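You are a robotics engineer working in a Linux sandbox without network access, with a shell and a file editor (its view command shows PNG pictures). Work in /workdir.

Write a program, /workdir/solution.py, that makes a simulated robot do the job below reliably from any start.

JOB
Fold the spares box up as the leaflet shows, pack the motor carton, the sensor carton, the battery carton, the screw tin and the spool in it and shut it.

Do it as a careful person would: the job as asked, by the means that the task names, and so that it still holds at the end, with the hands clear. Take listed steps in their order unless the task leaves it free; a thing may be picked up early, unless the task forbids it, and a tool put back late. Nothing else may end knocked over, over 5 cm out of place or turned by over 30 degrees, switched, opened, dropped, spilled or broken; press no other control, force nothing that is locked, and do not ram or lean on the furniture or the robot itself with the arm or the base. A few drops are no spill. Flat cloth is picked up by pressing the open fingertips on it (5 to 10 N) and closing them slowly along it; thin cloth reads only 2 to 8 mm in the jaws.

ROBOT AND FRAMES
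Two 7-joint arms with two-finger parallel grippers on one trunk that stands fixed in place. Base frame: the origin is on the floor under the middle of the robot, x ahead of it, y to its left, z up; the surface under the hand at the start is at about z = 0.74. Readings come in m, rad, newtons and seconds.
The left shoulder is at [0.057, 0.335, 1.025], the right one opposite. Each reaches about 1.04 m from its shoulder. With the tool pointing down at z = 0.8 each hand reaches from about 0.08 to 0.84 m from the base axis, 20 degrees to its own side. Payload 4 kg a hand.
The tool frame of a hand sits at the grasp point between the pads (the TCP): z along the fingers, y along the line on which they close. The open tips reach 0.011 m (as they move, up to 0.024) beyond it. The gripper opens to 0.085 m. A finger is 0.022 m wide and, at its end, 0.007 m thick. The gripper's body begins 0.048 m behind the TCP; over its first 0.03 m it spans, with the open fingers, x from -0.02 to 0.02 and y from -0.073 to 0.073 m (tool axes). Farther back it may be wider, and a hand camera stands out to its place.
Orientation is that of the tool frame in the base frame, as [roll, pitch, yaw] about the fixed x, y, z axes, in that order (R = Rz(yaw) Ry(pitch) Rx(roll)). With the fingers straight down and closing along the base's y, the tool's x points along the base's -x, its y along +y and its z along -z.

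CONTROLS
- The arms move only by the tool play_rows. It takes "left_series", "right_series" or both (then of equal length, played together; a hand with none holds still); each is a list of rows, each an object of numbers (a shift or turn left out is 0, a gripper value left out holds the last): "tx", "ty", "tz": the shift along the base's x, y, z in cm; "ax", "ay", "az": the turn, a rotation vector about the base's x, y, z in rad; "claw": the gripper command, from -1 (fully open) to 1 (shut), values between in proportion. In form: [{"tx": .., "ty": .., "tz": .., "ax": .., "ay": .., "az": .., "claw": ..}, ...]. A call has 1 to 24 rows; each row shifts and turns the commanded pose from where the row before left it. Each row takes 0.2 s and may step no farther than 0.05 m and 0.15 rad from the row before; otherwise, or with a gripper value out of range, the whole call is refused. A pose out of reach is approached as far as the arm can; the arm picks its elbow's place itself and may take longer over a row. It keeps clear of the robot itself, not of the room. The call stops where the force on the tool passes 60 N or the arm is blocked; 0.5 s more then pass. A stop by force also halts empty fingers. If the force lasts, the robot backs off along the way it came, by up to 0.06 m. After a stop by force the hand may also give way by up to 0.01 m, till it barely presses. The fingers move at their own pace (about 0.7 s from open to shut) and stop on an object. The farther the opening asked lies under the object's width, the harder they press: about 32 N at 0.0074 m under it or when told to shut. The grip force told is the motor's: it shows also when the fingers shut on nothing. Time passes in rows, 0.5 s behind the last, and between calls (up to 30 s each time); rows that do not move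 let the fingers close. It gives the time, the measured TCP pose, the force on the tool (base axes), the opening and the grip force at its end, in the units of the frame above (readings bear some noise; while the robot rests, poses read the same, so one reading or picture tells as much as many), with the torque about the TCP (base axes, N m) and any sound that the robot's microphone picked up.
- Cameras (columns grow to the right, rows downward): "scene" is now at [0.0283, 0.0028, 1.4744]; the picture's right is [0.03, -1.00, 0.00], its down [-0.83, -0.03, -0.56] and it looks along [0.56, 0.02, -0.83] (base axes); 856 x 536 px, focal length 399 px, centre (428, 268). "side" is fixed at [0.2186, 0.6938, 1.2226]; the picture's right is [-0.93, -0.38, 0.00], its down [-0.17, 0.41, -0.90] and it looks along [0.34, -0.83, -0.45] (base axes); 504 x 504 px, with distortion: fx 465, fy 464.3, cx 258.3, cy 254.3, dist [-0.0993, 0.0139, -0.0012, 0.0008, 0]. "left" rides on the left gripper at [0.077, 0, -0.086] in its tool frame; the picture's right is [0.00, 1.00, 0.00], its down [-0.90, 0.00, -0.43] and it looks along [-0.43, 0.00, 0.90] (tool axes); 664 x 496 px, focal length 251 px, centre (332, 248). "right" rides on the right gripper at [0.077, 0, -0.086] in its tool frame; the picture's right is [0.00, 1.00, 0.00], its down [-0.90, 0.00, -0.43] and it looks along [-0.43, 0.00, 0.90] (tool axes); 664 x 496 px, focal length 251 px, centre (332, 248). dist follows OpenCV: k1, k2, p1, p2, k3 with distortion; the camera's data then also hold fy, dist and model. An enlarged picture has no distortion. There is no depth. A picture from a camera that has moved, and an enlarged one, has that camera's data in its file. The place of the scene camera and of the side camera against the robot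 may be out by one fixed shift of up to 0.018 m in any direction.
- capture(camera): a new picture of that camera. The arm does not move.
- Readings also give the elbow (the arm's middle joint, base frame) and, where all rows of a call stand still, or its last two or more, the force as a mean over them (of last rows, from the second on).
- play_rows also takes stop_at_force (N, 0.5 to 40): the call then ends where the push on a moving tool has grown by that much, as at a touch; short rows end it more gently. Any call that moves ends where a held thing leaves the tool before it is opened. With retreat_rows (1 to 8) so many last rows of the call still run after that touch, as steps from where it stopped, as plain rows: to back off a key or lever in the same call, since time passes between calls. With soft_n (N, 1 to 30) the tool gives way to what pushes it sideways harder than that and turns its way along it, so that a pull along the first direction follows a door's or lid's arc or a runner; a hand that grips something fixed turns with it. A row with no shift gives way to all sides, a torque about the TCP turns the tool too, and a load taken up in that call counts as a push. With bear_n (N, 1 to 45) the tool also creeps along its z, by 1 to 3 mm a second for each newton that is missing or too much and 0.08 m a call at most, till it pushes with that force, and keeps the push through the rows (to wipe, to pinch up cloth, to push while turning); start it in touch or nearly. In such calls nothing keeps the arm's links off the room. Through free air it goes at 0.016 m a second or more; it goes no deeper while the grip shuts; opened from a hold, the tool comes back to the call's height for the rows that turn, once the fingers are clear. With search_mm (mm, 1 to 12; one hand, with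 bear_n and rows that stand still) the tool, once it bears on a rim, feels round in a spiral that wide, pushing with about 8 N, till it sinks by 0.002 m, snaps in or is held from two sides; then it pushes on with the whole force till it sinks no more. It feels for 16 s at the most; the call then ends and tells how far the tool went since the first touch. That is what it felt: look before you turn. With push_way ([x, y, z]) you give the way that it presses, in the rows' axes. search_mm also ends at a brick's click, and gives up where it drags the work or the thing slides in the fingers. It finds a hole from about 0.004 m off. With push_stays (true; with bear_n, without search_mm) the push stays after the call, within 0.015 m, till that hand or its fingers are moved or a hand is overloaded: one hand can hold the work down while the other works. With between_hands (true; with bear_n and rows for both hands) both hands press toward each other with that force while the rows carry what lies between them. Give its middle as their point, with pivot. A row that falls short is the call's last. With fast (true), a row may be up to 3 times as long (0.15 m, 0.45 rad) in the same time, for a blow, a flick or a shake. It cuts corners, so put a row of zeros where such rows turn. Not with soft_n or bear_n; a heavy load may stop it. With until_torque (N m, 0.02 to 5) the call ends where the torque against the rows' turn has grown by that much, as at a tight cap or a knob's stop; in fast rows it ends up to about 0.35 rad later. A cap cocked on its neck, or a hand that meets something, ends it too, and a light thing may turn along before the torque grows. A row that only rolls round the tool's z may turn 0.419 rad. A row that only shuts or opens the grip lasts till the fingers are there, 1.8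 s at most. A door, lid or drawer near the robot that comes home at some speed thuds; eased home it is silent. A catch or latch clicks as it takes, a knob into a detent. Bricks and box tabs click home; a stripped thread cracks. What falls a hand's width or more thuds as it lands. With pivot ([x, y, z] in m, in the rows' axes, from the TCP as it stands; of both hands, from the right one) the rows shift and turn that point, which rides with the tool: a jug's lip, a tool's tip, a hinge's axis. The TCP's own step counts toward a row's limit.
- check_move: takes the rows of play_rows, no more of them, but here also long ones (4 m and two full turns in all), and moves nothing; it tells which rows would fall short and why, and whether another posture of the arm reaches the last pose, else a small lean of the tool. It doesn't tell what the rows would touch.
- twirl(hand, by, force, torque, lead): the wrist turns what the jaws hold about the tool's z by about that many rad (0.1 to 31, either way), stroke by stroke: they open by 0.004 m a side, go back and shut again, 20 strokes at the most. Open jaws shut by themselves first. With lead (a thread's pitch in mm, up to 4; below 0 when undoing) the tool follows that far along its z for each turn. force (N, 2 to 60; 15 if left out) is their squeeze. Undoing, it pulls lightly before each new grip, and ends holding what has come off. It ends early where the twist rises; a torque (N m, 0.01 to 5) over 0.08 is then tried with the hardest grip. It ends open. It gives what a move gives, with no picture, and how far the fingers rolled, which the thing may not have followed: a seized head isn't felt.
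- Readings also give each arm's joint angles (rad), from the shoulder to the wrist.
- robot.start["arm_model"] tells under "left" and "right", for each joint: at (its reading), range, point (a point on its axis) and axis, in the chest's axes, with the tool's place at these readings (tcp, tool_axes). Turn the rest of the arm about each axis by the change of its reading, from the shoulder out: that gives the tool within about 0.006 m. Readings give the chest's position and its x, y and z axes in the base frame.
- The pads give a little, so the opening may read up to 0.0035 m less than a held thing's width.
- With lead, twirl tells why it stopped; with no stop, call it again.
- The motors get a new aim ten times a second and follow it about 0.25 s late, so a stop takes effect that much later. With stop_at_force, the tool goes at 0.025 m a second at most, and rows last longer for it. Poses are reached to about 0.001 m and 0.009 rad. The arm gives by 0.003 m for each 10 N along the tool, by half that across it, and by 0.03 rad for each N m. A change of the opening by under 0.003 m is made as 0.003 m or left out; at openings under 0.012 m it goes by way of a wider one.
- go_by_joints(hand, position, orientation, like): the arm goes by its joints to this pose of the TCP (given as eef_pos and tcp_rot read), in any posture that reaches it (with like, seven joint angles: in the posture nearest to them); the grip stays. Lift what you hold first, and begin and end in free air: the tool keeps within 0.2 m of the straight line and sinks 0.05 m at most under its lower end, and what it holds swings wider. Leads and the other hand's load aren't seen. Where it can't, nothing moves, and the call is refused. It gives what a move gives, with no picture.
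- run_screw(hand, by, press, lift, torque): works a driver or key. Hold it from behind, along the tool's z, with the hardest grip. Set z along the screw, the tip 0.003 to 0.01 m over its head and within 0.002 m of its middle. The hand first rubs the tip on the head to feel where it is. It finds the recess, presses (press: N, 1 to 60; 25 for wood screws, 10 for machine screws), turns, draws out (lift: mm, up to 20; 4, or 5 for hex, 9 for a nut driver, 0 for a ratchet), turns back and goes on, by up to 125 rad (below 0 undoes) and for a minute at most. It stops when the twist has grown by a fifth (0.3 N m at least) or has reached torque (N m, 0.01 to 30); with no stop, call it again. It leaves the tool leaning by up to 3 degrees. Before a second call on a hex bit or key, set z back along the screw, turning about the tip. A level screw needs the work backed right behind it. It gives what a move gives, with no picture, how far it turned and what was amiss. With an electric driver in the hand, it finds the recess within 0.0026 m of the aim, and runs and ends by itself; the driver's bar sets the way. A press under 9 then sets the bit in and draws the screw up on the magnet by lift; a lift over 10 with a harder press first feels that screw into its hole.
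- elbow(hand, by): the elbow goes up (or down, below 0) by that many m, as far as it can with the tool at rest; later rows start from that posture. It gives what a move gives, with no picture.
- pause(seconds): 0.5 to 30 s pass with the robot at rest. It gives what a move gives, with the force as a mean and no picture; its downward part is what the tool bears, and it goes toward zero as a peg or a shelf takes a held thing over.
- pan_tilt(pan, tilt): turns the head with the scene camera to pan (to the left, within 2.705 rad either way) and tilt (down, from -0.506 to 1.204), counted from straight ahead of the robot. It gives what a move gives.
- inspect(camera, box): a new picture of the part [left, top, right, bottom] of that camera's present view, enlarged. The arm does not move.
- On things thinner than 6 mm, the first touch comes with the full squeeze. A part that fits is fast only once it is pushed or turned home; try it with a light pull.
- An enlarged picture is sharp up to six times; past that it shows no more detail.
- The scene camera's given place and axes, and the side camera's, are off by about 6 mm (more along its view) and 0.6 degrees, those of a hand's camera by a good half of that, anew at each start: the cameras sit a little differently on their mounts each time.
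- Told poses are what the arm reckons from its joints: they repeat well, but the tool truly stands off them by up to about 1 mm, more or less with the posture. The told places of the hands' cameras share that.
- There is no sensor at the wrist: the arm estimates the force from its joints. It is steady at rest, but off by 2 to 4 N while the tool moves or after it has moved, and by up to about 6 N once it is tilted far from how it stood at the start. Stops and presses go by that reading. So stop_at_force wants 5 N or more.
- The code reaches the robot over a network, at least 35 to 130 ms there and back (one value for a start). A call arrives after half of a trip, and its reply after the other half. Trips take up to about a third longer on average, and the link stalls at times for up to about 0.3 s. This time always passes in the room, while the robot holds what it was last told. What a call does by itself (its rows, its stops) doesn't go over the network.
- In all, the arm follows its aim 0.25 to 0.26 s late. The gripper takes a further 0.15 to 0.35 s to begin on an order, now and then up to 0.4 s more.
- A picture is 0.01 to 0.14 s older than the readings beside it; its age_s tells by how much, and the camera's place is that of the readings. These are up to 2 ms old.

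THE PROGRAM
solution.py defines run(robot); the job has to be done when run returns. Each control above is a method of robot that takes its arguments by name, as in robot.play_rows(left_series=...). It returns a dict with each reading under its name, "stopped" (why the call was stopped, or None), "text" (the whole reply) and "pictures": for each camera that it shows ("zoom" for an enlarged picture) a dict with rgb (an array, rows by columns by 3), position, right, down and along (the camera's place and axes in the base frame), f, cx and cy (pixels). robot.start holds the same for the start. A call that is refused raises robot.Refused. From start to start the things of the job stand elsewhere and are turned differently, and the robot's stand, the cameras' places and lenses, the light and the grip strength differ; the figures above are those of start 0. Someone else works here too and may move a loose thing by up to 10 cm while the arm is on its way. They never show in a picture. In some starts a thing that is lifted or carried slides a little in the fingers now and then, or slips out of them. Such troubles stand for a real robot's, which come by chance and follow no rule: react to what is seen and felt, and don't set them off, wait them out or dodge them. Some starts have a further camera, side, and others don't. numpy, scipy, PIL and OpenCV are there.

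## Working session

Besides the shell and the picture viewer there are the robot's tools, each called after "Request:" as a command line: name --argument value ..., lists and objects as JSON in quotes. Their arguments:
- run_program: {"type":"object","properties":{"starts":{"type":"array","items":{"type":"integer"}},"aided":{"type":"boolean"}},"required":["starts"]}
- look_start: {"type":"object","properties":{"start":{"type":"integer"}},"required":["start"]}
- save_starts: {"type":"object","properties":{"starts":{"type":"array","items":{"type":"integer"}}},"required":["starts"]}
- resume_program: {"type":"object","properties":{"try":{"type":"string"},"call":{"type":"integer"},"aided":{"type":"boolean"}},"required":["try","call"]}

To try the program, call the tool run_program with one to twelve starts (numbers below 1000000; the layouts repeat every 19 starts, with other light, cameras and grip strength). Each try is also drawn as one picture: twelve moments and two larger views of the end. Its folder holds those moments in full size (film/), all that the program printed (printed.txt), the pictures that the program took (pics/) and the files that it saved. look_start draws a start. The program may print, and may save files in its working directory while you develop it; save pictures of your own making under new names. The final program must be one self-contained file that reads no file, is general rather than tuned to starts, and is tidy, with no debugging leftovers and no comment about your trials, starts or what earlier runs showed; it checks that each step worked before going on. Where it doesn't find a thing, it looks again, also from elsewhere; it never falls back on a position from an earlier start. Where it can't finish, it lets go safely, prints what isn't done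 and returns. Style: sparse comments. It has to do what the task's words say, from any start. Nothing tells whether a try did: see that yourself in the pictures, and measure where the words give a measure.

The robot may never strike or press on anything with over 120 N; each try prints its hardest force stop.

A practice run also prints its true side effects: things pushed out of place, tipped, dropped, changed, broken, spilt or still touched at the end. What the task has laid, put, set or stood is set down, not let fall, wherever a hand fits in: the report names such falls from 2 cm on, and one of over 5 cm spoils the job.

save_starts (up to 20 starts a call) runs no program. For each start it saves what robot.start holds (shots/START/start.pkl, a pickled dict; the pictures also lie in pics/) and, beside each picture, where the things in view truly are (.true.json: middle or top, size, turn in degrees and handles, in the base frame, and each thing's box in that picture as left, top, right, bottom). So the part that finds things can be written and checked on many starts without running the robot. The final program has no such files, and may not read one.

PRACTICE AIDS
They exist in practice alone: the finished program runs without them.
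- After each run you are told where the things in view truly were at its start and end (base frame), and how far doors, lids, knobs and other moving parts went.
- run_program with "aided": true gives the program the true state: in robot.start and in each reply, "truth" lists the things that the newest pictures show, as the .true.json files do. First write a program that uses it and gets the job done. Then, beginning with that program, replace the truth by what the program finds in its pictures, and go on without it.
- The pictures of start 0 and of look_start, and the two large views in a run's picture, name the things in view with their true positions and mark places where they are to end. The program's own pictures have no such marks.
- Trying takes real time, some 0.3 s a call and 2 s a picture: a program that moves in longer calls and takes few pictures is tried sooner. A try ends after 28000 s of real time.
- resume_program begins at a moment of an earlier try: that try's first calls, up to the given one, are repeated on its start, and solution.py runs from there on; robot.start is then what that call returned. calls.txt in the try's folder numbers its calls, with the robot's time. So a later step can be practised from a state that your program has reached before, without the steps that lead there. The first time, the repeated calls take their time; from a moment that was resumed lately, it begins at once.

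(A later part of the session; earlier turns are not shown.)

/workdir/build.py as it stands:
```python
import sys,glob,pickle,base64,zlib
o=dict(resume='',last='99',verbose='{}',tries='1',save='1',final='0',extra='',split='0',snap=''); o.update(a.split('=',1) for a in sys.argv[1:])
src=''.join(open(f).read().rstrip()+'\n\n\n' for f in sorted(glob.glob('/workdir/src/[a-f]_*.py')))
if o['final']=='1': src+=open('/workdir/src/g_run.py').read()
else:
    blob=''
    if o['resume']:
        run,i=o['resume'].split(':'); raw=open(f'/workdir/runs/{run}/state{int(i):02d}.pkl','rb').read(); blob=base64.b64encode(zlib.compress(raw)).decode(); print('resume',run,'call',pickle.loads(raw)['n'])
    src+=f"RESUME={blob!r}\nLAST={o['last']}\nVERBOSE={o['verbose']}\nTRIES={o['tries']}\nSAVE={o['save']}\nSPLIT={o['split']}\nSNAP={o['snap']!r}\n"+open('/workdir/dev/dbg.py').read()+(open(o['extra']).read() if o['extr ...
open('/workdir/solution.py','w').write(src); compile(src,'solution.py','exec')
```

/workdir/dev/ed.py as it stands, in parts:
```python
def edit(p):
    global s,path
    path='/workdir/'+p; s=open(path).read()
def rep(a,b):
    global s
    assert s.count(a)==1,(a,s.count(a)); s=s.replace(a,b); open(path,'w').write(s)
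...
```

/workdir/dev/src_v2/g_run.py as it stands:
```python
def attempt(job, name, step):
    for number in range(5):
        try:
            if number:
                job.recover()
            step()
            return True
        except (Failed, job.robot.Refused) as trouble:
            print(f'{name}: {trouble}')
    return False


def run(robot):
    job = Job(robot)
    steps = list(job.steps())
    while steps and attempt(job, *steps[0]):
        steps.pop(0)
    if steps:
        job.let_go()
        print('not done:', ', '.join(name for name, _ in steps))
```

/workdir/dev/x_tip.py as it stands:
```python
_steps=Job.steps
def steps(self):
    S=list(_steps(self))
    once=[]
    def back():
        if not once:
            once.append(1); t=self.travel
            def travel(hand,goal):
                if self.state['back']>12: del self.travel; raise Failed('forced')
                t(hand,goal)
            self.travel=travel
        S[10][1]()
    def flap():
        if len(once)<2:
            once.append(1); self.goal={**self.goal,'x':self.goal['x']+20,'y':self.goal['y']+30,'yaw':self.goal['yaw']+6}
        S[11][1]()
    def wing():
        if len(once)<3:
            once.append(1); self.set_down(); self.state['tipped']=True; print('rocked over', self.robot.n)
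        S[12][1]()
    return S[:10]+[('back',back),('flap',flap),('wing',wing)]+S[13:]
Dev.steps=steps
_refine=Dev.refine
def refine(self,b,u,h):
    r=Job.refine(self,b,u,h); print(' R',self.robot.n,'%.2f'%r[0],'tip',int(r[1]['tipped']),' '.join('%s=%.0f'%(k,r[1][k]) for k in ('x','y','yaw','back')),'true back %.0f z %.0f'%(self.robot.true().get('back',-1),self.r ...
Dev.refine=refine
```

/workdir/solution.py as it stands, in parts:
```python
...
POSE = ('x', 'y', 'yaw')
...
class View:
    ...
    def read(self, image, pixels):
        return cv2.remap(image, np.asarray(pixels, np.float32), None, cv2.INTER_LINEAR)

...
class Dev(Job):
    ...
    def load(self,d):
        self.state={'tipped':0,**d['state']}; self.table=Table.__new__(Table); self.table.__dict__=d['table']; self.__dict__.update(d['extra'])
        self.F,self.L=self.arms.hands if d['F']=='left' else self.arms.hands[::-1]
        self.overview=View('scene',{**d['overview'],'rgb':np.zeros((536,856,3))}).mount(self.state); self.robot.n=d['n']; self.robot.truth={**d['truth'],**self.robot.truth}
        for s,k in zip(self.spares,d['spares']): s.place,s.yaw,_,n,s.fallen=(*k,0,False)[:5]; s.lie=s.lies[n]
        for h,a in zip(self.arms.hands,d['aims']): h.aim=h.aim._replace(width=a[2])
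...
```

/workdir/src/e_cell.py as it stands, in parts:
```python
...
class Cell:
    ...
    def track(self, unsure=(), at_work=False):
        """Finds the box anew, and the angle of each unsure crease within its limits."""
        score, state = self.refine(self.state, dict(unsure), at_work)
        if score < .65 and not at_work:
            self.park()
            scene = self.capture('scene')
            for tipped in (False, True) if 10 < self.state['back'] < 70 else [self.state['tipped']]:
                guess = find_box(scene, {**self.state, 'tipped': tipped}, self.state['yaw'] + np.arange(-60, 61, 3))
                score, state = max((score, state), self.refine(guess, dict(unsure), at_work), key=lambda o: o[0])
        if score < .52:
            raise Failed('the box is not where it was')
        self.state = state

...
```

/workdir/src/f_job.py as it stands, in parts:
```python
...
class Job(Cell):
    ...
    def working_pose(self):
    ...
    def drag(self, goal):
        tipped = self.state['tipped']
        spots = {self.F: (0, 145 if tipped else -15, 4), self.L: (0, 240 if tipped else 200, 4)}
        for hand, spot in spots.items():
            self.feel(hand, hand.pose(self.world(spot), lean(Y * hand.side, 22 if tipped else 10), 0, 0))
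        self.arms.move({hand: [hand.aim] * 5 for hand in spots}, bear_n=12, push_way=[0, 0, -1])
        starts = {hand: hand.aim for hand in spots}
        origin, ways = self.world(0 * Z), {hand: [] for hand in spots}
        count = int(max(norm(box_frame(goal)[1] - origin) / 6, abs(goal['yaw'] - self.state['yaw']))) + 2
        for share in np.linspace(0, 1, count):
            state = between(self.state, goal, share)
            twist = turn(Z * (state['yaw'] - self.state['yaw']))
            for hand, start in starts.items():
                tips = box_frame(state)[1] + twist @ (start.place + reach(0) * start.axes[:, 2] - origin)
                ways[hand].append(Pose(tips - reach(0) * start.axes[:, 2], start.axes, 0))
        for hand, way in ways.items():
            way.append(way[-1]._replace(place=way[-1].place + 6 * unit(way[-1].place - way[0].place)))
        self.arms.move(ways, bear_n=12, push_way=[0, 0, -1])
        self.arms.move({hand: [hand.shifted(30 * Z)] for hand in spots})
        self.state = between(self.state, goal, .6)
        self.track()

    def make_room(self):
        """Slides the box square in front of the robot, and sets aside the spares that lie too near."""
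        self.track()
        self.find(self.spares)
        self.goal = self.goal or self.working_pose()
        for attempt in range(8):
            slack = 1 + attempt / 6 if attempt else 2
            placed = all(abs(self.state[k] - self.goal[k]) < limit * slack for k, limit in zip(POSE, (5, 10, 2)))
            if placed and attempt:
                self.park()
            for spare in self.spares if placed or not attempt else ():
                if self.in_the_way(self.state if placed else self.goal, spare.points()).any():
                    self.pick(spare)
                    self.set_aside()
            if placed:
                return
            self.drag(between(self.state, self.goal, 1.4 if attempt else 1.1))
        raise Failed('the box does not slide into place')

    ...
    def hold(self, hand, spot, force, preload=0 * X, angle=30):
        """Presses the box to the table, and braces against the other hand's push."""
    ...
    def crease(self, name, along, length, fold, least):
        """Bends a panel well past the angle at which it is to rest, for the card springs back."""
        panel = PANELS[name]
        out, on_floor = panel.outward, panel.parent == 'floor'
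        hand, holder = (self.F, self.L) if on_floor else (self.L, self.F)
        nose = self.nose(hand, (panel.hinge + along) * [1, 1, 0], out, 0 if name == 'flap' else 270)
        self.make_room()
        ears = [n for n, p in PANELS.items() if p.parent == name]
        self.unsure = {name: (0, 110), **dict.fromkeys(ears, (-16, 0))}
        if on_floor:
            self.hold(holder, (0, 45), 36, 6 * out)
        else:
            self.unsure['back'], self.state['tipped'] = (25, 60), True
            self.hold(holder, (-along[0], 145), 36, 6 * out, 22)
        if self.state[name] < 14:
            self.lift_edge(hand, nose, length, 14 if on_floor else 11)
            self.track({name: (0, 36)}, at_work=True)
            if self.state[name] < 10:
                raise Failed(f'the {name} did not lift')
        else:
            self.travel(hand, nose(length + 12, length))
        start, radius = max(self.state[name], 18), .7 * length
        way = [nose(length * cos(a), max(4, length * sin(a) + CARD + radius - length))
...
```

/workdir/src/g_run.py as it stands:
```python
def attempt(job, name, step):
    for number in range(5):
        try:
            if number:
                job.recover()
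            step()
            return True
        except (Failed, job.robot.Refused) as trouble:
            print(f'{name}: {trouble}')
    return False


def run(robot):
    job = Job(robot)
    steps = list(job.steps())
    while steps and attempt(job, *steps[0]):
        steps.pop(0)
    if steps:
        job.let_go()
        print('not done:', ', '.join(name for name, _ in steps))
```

```bash
cd /workdir && python3 - <<'E'
exec(open('dev/ed.py').read())
edit('src/e_cell.py')
rep("""        score, state = self.refine(self.state, dict(unsure), at_work)
""","""        unsure = dict(unsure)
        if self.state['tipped'] and not at_work:
            unsure.setdefault('back', (0, 60))
        score, state = self.refine(self.state, unsure, at_work)
""")
rep("self.refine(guess, dict(unsure), at_work)","self.refine(guess, unsure, at_work)")
edit('src/f_job.py')
rep("""        self.goal = self.goal or self.working_pose()
""","""        self.goal = self.goal or self.working_pose()
        limits = (10, 25, 20) if self.state['tipped'] else (5, 10, 2)
""")
rep("zip(POSE, (5, 10, 2)))","zip(POSE, limits))")
rep("""        if on_floor:
            self.hold(holder, (0, 45), 36, 6 * out)
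        else:
            self.unsure['back'], self.state['tipped'] = (25, 60), True
            self.hold(holder, (-along[0], 145), 36, 6 * out, 22)
""","""        self.state['tipped'] = not on_floor
        self.hold(holder, (0, 45) if on_floor else (-along[0], 145), 36, 6 * out, 30 if on_floor else 22)
""")
edit('dev/x_tip.py')
rep("self.goal['x']+20,'y':self.goal['y']+30","self.goal['x']+25,'y':self.goal['y']+30")
E
python3 build.py resume=070_start31:11 tries=4 extra=dev/x_tip.py save=0 && sed -i 's/^    once=\[\]/    once=[1]/' solution.py
```

```text
resume 070_start31 call 272
```

Request:
resume_program --try "070_start31" --call 272 --aided true

```text
start 31: the program ran to its end; ended at 858 s after 156 calls; force stops 0; side effects: none; picture: runs/073_start31/film.png
truly, at the start (base frame, m): spares box middle [0.431, -0.111, 0.741], turned -169.0 degrees; motor carton middle [0.636, 0.09, 0.75], turned 80.0 degrees; spares box inside top [0.431, -0.112, 0.743], turned -169.0 degrees; sensor carton middle [0.502, 0.135, 0.749], turned -91.0 degrees; battery carton middle [0.673, -0.168, 0.748], turned -94.0 degrees; screw tin middle [0.626, -0.261, 0.748], turned -158.0 degrees; spool middle [0.636, -0.082, 0.749], turned 170.0 degrees; spares box lid middle [0.467, -0.304, 0.741], turned to 0.0 degrees (shut 90.0, open 0.0); spares box back wall middle [0.449, -0.21, 0.741], turned to -0.0 degrees (shut 90.0, open 0.0); spares box left lid wing middle [0.571, -0.287, 0.741], turned to 0.0 degrees (shut 90.0, open 0.0); spares box right lid wing middle [0.364, -0.326, 0.741], turned to 0.0 degrees (shut 90.0, open 0.0); spares box lid flap middle [0.484, -0.393, 0.741], turned to 0.0 degrees (shut 90.0, open 0.0); contact cleaner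 bottle middle [0.525, -0.458, 0.79], turned -90.0 degrees; spares box left back ear middle [0.563, -0.188, 0.741], turned to 0.0 degrees (shut 90.0, open 0.0); glue remover bottle middle [0.465, -0.458, 0.777], turned -90.0 degrees; spares box left front ear middle [0.525, 0.011, 0.741], turned to -0.0 degrees (shut 90.0, open 0.0)
truly, at the end (base frame, m): spares box middle [0.451, 0.091, 0.741], turned -175.0 degrees; motor carton middle [0.69, 0.138, 0.75], turned 0.0 degrees; spares box inside top [0.451, 0.089, 0.743], turned -175.0 degrees; sensor carton middle [0.602, 0.29, 0.749], turned -180.0 degrees; battery carton middle [0.673, -0.168, 0.748], turned -94.0 degrees; screw tin middle [0.626, -0.261, 0.748], turned -158.0 degrees; spool middle [0.665, -0.022, 0.749], turned 169.0 degrees; alcohol bottle middle [0.403, -0.458, 0.786], turned -90.0 degrees; glue remover bottle middle [0.465, -0.458, 0.777], turned -90.0 degrees; flux bottle middle [0.342, -0.458, 0.772], turned -90.0 degrees; contact cleaner bottle middle [0.525, -0.458, 0.79], turned -90.0 degrees; lens fluid bottle middle [0.285, -0.458, 0.781], turned -90.0 degrees; main controller module middle [0.525, 0.447, 0.746], turned -90.0 degrees; motor driver module middle [0.587, 0.46, 0.75], turned -90.0 degrees; spares box lid flap middle [0.476, -0.183, 0.778], turned to 57.6 degrees (shut 90.0, open 0.0); cleaning caddy middle [0.37, -0.65, 0.754], turned -90.0 degrees
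truly, parts that move: spares box lid turns from 90 (shut) to 0 (open) degrees: 0 at the start, -3.4 to 0.1 on the way, 0 at the end; spares box back wall turns from 90 (shut) to 0 (open) degrees: -0 at the start, -0 to 43 on the way, 4.8 at the end; spares box left lid wing turns from 90 (shut) to 0 (open) degrees: 0 at the start, 0 to 0.2 on the way, 0.2 at the end; spares box right lid wing turns from 90 (shut) to 0 (open) degrees: 0 at the start, 0 to 166.5 on the way, 99.6 at the end; spares box lid flap turns from 90 (shut) to 0 (open) degrees: 0 at the start, 0 to 100.4 on the way, 57.6 at the end; spares box left back ear turns from 90 (shut) to 0 (open) degrees: 0 at the start, 0 to 86 on the way, 85.7 at the end; spares box left front ear turns from 90 (shut) to 0 (open) degrees: -0 at the start, -0 to -0 on the way, -0 at the end; spares box left side turns from 90 (shut) to 0 (open) degrees: 89.6 at the start, 89.6 to 89.6 on the way, 89.6 at the end
 R 273 0.91 tip 1 x=424 y=61 yaw=180 back=44 true back 43 z 53
 R 333 0.90 tip 1 x=450 y=77 yaw=180 back=41 true back 41 z 50
 R 338 0.92 tip 1 x=451 y=75 yaw=180 back=41 true back 40 z 50
 R 344 0.91 tip 1 x=451 y=75 yaw=180 back=41 true back 40 z 50
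 R 350 0.92 tip 1 x=451 y=74 yaw=180 back=41 true back 40 z 50
 R 359 0.88 tip 0 x=452 y=72 yaw=180 back=39 true back 40 z 0
rocked over 359
 R 360 0.18 tip 1 x=457 y=70 yaw=181 back=-1 true back 40 z 0
 R 364 0.89 tip 0 x=452 y=72 yaw=180 back=39 true back 40 z 0
 R 365 0.21 tip 1 x=427 y=89 yaw=198 back=24 true back 40 z 0
 R 374 0.55 tip 0 x=455 y=91 yaw=185 back=39 true back 3 z 0
 R 378 0.11 tip 0 x=449 y=80 yaw=176 back=39 true back 3 z 0
 R 379 0.11 tip 1 x=419 y=93 yaw=195 back=39 true back 3 z 0
 R 384 0.50 tip 1 x=454 y=91 yaw=185 back=39 true back 4 z 5
FAILED 384 wing : the box is not where it was
 R 387 0.53 tip 1 x=453 y=90 yaw=186 back=0 true back 5 z 0
 R 391 0.92 tip 0 x=453 y=92 yaw=184 back=5 true back 5 z 0
 R 392 0.12 tip 1 x=419 y=85 yaw=195 back=24 true back 5 z 0
 R 393 0.89 tip 0 x=453 y=92 yaw=184 back=5 true back 5 z 0
 R 398 0.88 tip 1 x=453 y=92 yaw=184 back=5 true back 5 z 7
 R 405 0.85 tip 1 x=453 y=91 yaw=185 back=5 true back 5 z 7
 R 411 0.46 tip 1 x=447 y=88 yaw=189 back=8 true back 5 z 0
 R 415 0.44 tip 1 x=446 y=88 yaw=189 back=5 true back 5 z 0
FAILED 415 wing : the box is not where it was
 R 418 0.46 tip 1 x=447 y=88 yaw=189 back=8 true back 5 z 0
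 R 422 0.45 tip 1 x=446 y=89 yaw=189 back=5 true back 5 z 0
FAILED 422 wing : the box is not where it was
 R 424 0.45 tip 1 x=446 y=88 yaw=189 back=9 true back 5 z 0
 R 428 0.44 tip 1 x=446 y=88 yaw=189 back=5 true back 5 z 0
FAILED 428 wing : the box is not where it was
tight 375r7 380r7 386r7 388r7 417r7 419r7 423r7
11:272 12:350
END 12 call 428 x=451 y=91 ya=-175 li=0 ba=5 wi-=0 wi+=100 fl=58 be-=86 fe-=90 fe+=90 in=90 to=89 fr=89 si+=90 si-=90 be+=86
```

```bash
cd /workdir && cut -c1-150 runs/073_start31/printed.txt | head -60
```

```text
 R 273 0.91 tip 1 x=424 y=61 yaw=180 back=44 true back 43 z 53
 R 333 0.90 tip 1 x=450 y=77 yaw=180 back=41 true back 41 z 50
 R 338 0.92 tip 1 x=451 y=75 yaw=180 back=41 true back 40 z 50
 R 344 0.91 tip 1 x=451 y=75 yaw=180 back=41 true back 40 z 50
 R 350 0.92 tip 1 x=451 y=74 yaw=180 back=41 true back 40 z 50
 R 359 0.88 tip 0 x=452 y=72 yaw=180 back=39 true back 40 z 0
rocked over 359
 R 360 0.18 tip 1 x=457 y=70 yaw=181 back=-1 true back 40 z 0
 R 364 0.89 tip 0 x=452 y=72 yaw=180 back=39 true back 40 z 0
 R 365 0.21 tip 1 x=427 y=89 yaw=198 back=24 true back 40 z 0
 R 374 0.55 tip 0 x=455 y=91 yaw=185 back=39 true back 3 z 0
 R 378 0.11 tip 0 x=449 y=80 yaw=176 back=39 true back 3 z 0
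 R 379 0.11 tip 1 x=419 y=93 yaw=195 back=39 true back 3 z 0
 R 384 0.50 tip 1 x=454 y=91 yaw=185 back=39 true back 4 z 5
FAILED 384 wing : the box is not where it was
 R 387 0.53 tip 1 x=453 y=90 yaw=186 back=0 true back 5 z 0
 R 391 0.92 tip 0 x=453 y=92 yaw=184 back=5 true back 5 z 0
 R 392 0.12 tip 1 x=419 y=85 yaw=195 back=24 true back 5 z 0
 R 393 0.89 tip 0 x=453 y=92 yaw=184 back=5 true back 5 z 0
 R 398 0.88 tip 1 x=453 y=92 yaw=184 back=5 true back 5 z 7
 R 405 0.85 tip 1 x=453 y=91 yaw=185 back=5 true back 5 z 7
 R 411 0.46 tip 1 x=447 y=88 yaw=189 back=8 true back 5 z 0
 R 415 0.44 tip 1 x=446 y=88 yaw=189 back=5 true back 5 z 0
FAILED 415 wing : the box is not where it was
 R 418 0.46 tip 1 x=447 y=88 yaw=189 back=8 true back 5 z 0
 R 422 0.45 tip 1 x=446 y=89 yaw=189 back=5 true back 5 z 0
FAILED 422 wing : the box is not where it was
 R 424 0.45 tip 1 x=446 y=88 yaw=189 back=9 true back 5 z 0
 R 428 0.44 tip 1 x=446 y=88 yaw=189 back=5 true back 5 z 0
FAILED 428 wing : the box is not where it was
tight 375r7 380r7 386r7 388r7 417r7 419r7 423r7
11:272 12:350
END 12 call 428 x=451 y=91 ya=-175 li=0 ba=5 wi-=0 wi+=100 fl=58 be-=86 fe-=90 fe+=90 in=90 to=89 fr=89 si+=90 si-=90 be+=86
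```

```bash
cd /workdir && python3 - <<'E'
exec(open('dev/ed.py').read())
edit('src/e_cell.py')
rep("if 10 < self.state['back'] < 70 else","if 2 < self.state['back'] < 70 else")
edit('src/f_job.py')
rep("limits = (10, 25, 20) if self.state['tipped'] else (5, 10, 2)","limits = (10, 25, 20) if self.state['back'] > 10 else (5, 10, 2)")
rep("        tipped = self.state['tipped']\n","        tipped = self.state['tipped'] = self.state['back'] > 10\n")
E
python3 - <<'E'
import pickle
print(pickle.load(open('/workdir/runs/071_start31/state12.pkl','rb'))['n'])
E
python3 build.py resume=071_start31:12 tries=4 extra=dev/x_tip.py save=0 && sed -i 's/^    once=\[\]/    once=[1,1]/' solution.py
```

```text
290
resume 071_start31 call 290
```

Request:
resume_program --try "071_start31" --call 290 --aided true

```text
start 31: the program ran to its end; ended at 969 s after 195 calls; force stops 0; side effects: none; picture: runs/074_start31/film.png
truly, at the start (base frame, m): spares box middle [0.431, -0.111, 0.741], turned -169.0 degrees; motor carton middle [0.636, 0.09, 0.75], turned 80.0 degrees; spares box inside top [0.431, -0.112, 0.743], turned -169.0 degrees; sensor carton middle [0.502, 0.135, 0.749], turned -91.0 degrees; battery carton middle [0.673, -0.168, 0.748], turned -94.0 degrees; screw tin middle [0.626, -0.261, 0.748], turned -158.0 degrees; spool middle [0.636, -0.082, 0.749], turned 170.0 degrees; spares box lid middle [0.467, -0.304, 0.741], turned to 0.0 degrees (shut 90.0, open 0.0); spares box back wall middle [0.449, -0.21, 0.741], turned to -0.0 degrees (shut 90.0, open 0.0); spares box left lid wing middle [0.571, -0.287, 0.741], turned to 0.0 degrees (shut 90.0, open 0.0); spares box right lid wing middle [0.364, -0.326, 0.741], turned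 to 0.0 degrees (shut 90.0, open 0.0); spares box lid flap middle [0.484, -0.393, 0.741], turned to 0.0 degrees (shut 90.0, open 0.0); contact cleaner bottle middle [0.525, -0.458, 0.79], turned -90.0 degrees; spares box left back ear middle [0.563, -0.188, 0.741], turned to 0.0 degrees (shut 90.0, open 0.0); glue remover bottle middle [0.465, -0.458, 0.777], turned -90.0 degrees; spares box left front ear middle [0.525, 0.011, 0.741], turned to -0.0 degrees (shut 90.0, open 0.0)
truly, at the end (base frame, m): spares box middle [0.426, 0.056, 0.741], turned 180.0 degrees; motor carton middle [0.387, 0.083, 0.753], turned 0.0 degrees; spares box inside top [0.426, 0.055, 0.743], turned 180.0 degrees; sensor carton middle [0.477, 0.027, 0.752], turned 180.0 degrees; battery carton middle [0.472, 0.078, 0.751], turned 0.0 degrees; screw tin middle [0.371, 0.028, 0.751], turned -158.0 degrees; spool middle [0.421, 0.023, 0.752], turned 169.0 degrees; alcohol bottle middle [0.403, -0.458, 0.786], turned -90.0 degrees; glue remover bottle middle [0.465, -0.458, 0.777], turned -90.0 degrees; flux bottle middle [0.342, -0.458, 0.772], turned -90.0 degrees; contact cleaner bottle middle [0.525, -0.458, 0.79], turned -90.0 degrees; lens fluid bottle middle [0.285, -0.458, 0.781], turned -90.0 degrees; main controller module middle [0.525, 0.447, 0.746], turned -90.0 degrees; motor driver module middle [0.587, 0.46, 0.75], turned -90.0 degrees; cleaning caddy middle [0.37, -0.65, 0.754], turned -90.0 degrees; spares box wall top middle [0.426, 0.13, 0.79], turned to 86.2 degrees (shut 90.0, open 0.0)
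truly, parts that move: spares box lid turns from 90 (shut) to 0 (open) degrees: 0 at the start, -0.8 to 91.7 on the way, 91.7 at the end; spares box back wall turns from 90 (shut) to 0 (open) degrees: -0 at the start, -0 to 90.5 on the way, 87.3 at the end; spares box left lid wing turns from 90 (shut) to 0 (open) degrees: 0 at the start, 0 to 167.2 on the way, 99.9 at the end; spares box right lid wing turns from 90 (shut) to 0 (open) degrees: 0 at the start, 0 to 167.6 on the way, 100.2 at the end; spares box lid flap turns from 90 (shut) to 0 (open) degrees: 0 at the start, 0 to 108.9 on the way, 87.8 at the end; spares box left back ear turns from 90 (shut) to 0 (open) degrees: 0 at the start, 0 to 90.1 on the way, 89.4 at the end; spares box left front ear turns from 90 (shut) to 0 (open) degrees: -0 at the start, -0 to -0 on the way, -0 at the end; spares box right back ear turns from 90 (shut) to 0 (open) degrees: 86.5 at the start, 86.3 to 90.1 on the way, 89.4 at the end
 R 299 0.91 tip 0 x=426 y=56 yaw=180 back=39 true back 40 z 0
rocked over 299
 R 300 0.24 tip 1 x=430 y=54 yaw=182 back=-2 true back 40 z 0
 R 304 0.89 tip 0 x=426 y=56 yaw=180 back=39 true back 40 z 0
 R 305 0.21 tip 1 x=403 y=73 yaw=196 back=23 true back 40 z 0
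 R 310 0.68 tip 1 x=425 y=56 yaw=180 back=39 true back 35 z 45
 R 317 0.76 tip 1 x=423 y=58 yaw=181 back=39 true back 35 z 45
 R 323 0.90 tip 1 x=423 y=54 yaw=181 back=36 true back 36 z 45
 R 324 0.89 tip 1 x=423 y=54 yaw=181 back=36 true back 36 z 45
 R 329 0.91 tip 1 x=423 y=54 yaw=181 back=36 true back 36 z 45
 R 335 0.91 tip 1 x=425 y=53 yaw=180 back=36 true back 36 z 45
 R 341 0.90 tip 1 x=425 y=53 yaw=180 back=36 true back 36 z 45
 R 342 0.90 tip 1 x=425 y=53 yaw=180 back=36 true back 36 z 45
 R 352 0.87 tip 0 x=426 y=50 yaw=180 back=36 true back 37 z 0
 R 361 0.89 tip 0 x=426 y=50 yaw=180 back=36 true back 37 z 0
 R 373 0.88 tip 0 x=426 y=50 yaw=180 back=36 true back 37 z 0
 R 382 0.89 tip 0 x=426 y=50 yaw=180 back=36 true back 37 z 0
 R 394 0.87 tip 0 x=426 y=50 yaw=180 back=36 true back 37 z 0
 R 404 0.89 tip 0 x=426 y=50 yaw=180 back=36 true back 37 z 0
 R 416 0.88 tip 0 x=426 y=50 yaw=180 back=36 true back 37 z 0
 R 426 0.89 tip 0 x=426 y=50 yaw=180 back=36 true back 37 z 0
 R 438 0.89 tip 0 x=426 y=50 yaw=180 back=36 true back 37 z 0
 R 448 0.88 tip 0 x=426 y=50 yaw=180 back=36 true back 37 z 0
 R 460 0.90 tip 0 x=426 y=50 yaw=180 back=36 true back 37 z 0
 R 462 0.89 tip 0 x=426 y=50 yaw=180 back=36 true back 37 z 0
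 R 466 0.89 tip 0 x=426 y=51 yaw=180 back=36 true back 37 z 0
 R 485 0.82 tip 0 x=426 y=57 yaw=180 back=86 true back 87 z 0
tight 415r7
12:290 13:323 14:341 15:372 16:393 17:415 18:437 19:459 20:461
END 21 call 485 x=426 y=56 ya=180 li=92 ba=87 wi-=100 wi+=100 fl=88 be-=89 fe-=90 fe+=90 in=93 to=86 fr=89 si+=90 si-=90 be+=89
```

```bash
cd /workdir && cut -c1-150 runs/074_start31/printed.txt | head -24
```

```text
 R 299 0.91 tip 0 x=426 y=56 yaw=180 back=39 true back 40 z 0
rocked over 299
 R 300 0.24 tip 1 x=430 y=54 yaw=182 back=-2 true back 40 z 0
 R 304 0.89 tip 0 x=426 y=56 yaw=180 back=39 true back 40 z 0
 R 305 0.21 tip 1 x=403 y=73 yaw=196 back=23 true back 40 z 0
 R 310 0.68 tip 1 x=425 y=56 yaw=180 back=39 true back 35 z 45
 R 317 0.76 tip 1 x=423 y=58 yaw=181 back=39 true back 35 z 45
 R 323 0.90 tip 1 x=423 y=54 yaw=181 back=36 true back 36 z 45
 R 324 0.89 tip 1 x=423 y=54 yaw=181 back=36 true back 36 z 45
 R 329 0.91 tip 1 x=423 y=54 yaw=181 back=36 true back 36 z 45
 R 335 0.91 tip 1 x=425 y=53 yaw=180 back=36 true back 36 z 45
 R 341 0.90 tip 1 x=425 y=53 yaw=180 back=36 true back 36 z 45
 R 342 0.90 tip 1 x=425 y=53 yaw=180 back=36 true back 36 z 45
 R 352 0.87 tip 0 x=426 y=50 yaw=180 back=36 true back 37 z 0
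 R 361 0.89 tip 0 x=426 y=50 yaw=180 back=36 true back 37 z 0
 R 373 0.88 tip 0 x=426 y=50 yaw=180 back=36 true back 37 z 0
 R 382 0.89 tip 0 x=426 y=50 yaw=180 back=36 true back 37 z 0
 R 394 0.87 tip 0 x=426 y=50 yaw=180 back=36 true back 37 z 0
 R 404 0.89 tip 0 x=426 y=50 yaw=180 back=36 true back 37 z 0
 R 416 0.88 tip 0 x=426 y=50 yaw=180 back=36 true back 37 z 0
 R 426 0.89 tip 0 x=426 y=50 yaw=180 back=36 true back 37 z 0
 R 438 0.89 tip 0 x=426 y=50 yaw=180 back=36 true back 37 z 0
 R 448 0.88 tip 0 x=426 y=50 yaw=180 back=36 true back 37 z 0
 R 460 0.90 tip 0 x=426 y=50 yaw=180 back=36 true back 37 z 0
```

```bash
cd /workdir && python3 build.py final=1 && awk 'length>120' solution.py; python3 - <<'E'
import ast,re
s=open('/workdir/solution.py').read()
t=ast.parse(s)
names=[n.name for n in ast.walk(t) if isinstance(n,(ast.FunctionDef,ast.ClassDef))]+[x.id for n in t.body if isinstance(n,ast.Assign) for tt in n.targets for x in ast.walk(tt) if isinstance(x,ast.Name)]
print('unused:',[n for n in names if len(re.findall(r'\b'+n+r'\b',s))<2])
E
cp solution.py dev/final_v3.py; rm -rf dev/src_v3; cp -r src dev/src_v3; diff dev/final_v2.py solution.py | grep '^>' | cut -c3-
```

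```text
unused: ['run']
    """A box that is 'tipped' lies on its back wall and lid, with its floor in the air."""
    def folded(axes, origin, panel, angle):
        fold = turn(panel.axis * angle)
        return axes @ fold, origin + axes @ (panel.hinge - fold @ panel.hinge)

    frames = {'floor': folded(*box_frame(state), PANELS['back'], -state['back'] * state['tipped'])}
        if p.parent:
            frames[name] = folded(*frames[p.parent], p, state.get(name, 0))
        self.state = find_box(self.overview.mount({}), dict.fromkeys([*CREASES, 'tipped'], 0.), range(0, 360, 3))
        low, high = map(panel_frames, extremes)
        sure = [n for n in PANELS if np.allclose(low[n][0], high[n][0])]
        unsure = dict(unsure)
        if self.state['tipped'] and not at_work:
            unsure.setdefault('back', (0, 60))
        score, state = self.refine(self.state, unsure, at_work)
            scene = self.capture('scene')
            for tipped in (False, True) if 2 < self.state['back'] < 70 else [self.state['tipped']]:
                guess = find_box(scene, {**self.state, 'tipped': tipped}, self.state['yaw'] + np.arange(-60, 61, 3))
                score, state = max((score, state), self.refine(guess, unsure, at_work), key=lambda o: o[0])
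        tipped = self.state['tipped'] = self.state['back'] > 10
        spots = {self.F: (0, 145 if tipped else -15, 4), self.L: (0, 240 if tipped else 200, 4)}
            self.feel(hand, hand.pose(self.world(spot), lean(Y * hand.side, 22 if tipped else 10), 0, 0))
        limits = (10, 25, 20) if self.state['back'] > 10 else (5, 10, 2)
            placed = all(abs(self.state[k] - self.goal[k]) < limit * slack for k, limit in zip(POSE, limits))
        ears = [n for n, p in PANELS.items() if p.parent == name]
        self.state['tipped'] = not on_floor
        self.hold(holder, (0, 45) if on_floor else (-along[0], 145), 36, 6 * out, 30 if on_floor else 22)
    def fold_back(self):
        """The back wall is held flat and the tray is tipped up against it, so that the lid stays on the table."""
        hand = self.F
        nose = self.nose(hand, END * Y, -Y, 0)
        self.unsure, self.state['tipped'] = {'back': (0, 60)}, True
        self.hold(self.L, (0, 108), 36, -6 * Y, 40)
            self.lower(hand, nose(166, 10, 10), 50)
            hand.go([nose(*on_face(a, 146, -8), 10) for a in (0, 0, *range(0, 61, 4))], 10)
            self.arms.wait(2)
            hand.go([nose(172, 150, 10)], 15)
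            self.track({'back': (0, 40)}, at_work=True)
            if self.state['back'] < 12:
                raise Failed('the tray did not lift')
        start = self.state['back']
        self.travel(hand, nose(*on_face(start, 185, 18), 45))
        arc = [nose(*on_face(a, 137), 45) for a in np.linspace(start + 8, 93, 10)]
        hand.go([nose(*on_face(start, 140, 18), 45)] + arc, 15)
        hand.go([nose(*on_face(a, r), 45) for a, r in ((80, 137), (65, 137), (50, 137), (40, 140), (40, 200))], 20)
        self.state['back'] = 48
        self.L.rise(20)
        if self.state['back'] < 35:
            raise Failed(f"the back wall rests at {self.state['back']:.0f} degrees")

    def set_down(self):
        """The tray is taken by its front wall and set on its floor, which lifts the lid."""
        hand, start = self.L, self.state['back']

        def pinch(angle, width, away=0):
            s, h = on_face(angle, 150, -26 - away)
            return self.pose(hand, (45, END - s, h), lean(Y, angle), 0, 0)._replace(width=width)

        self.unsure = {'back': (25, 60)}
        self.travel(hand, pinch(start, 45, 45))
        hand.go([pinch(start, 45)], 15)
        hand.set_width(5)
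        if not hand.holds():
            raise Failed('the front wall is not in the fingers')
        hand.go([pinch(a, 5) for a in np.linspace(start, 3, 8)], 8)
        hand.touch(10, 5)
        hand.set_width(30)
        hand.rise(70)
        self.state['tipped'] = False
        self.park(hand, swing=30)
        self.track(self.unsure)
        if self.state['tipped']:
            raise Failed('the box does not stand on its floor')
        if self.state['tipped']:
            self.set_down()
        yield 'fold the back wall', self.fold_back
        yield 'fold the flap', partial(self.crease, 'flap', 25 * X, FLAP, 105, 48)
```

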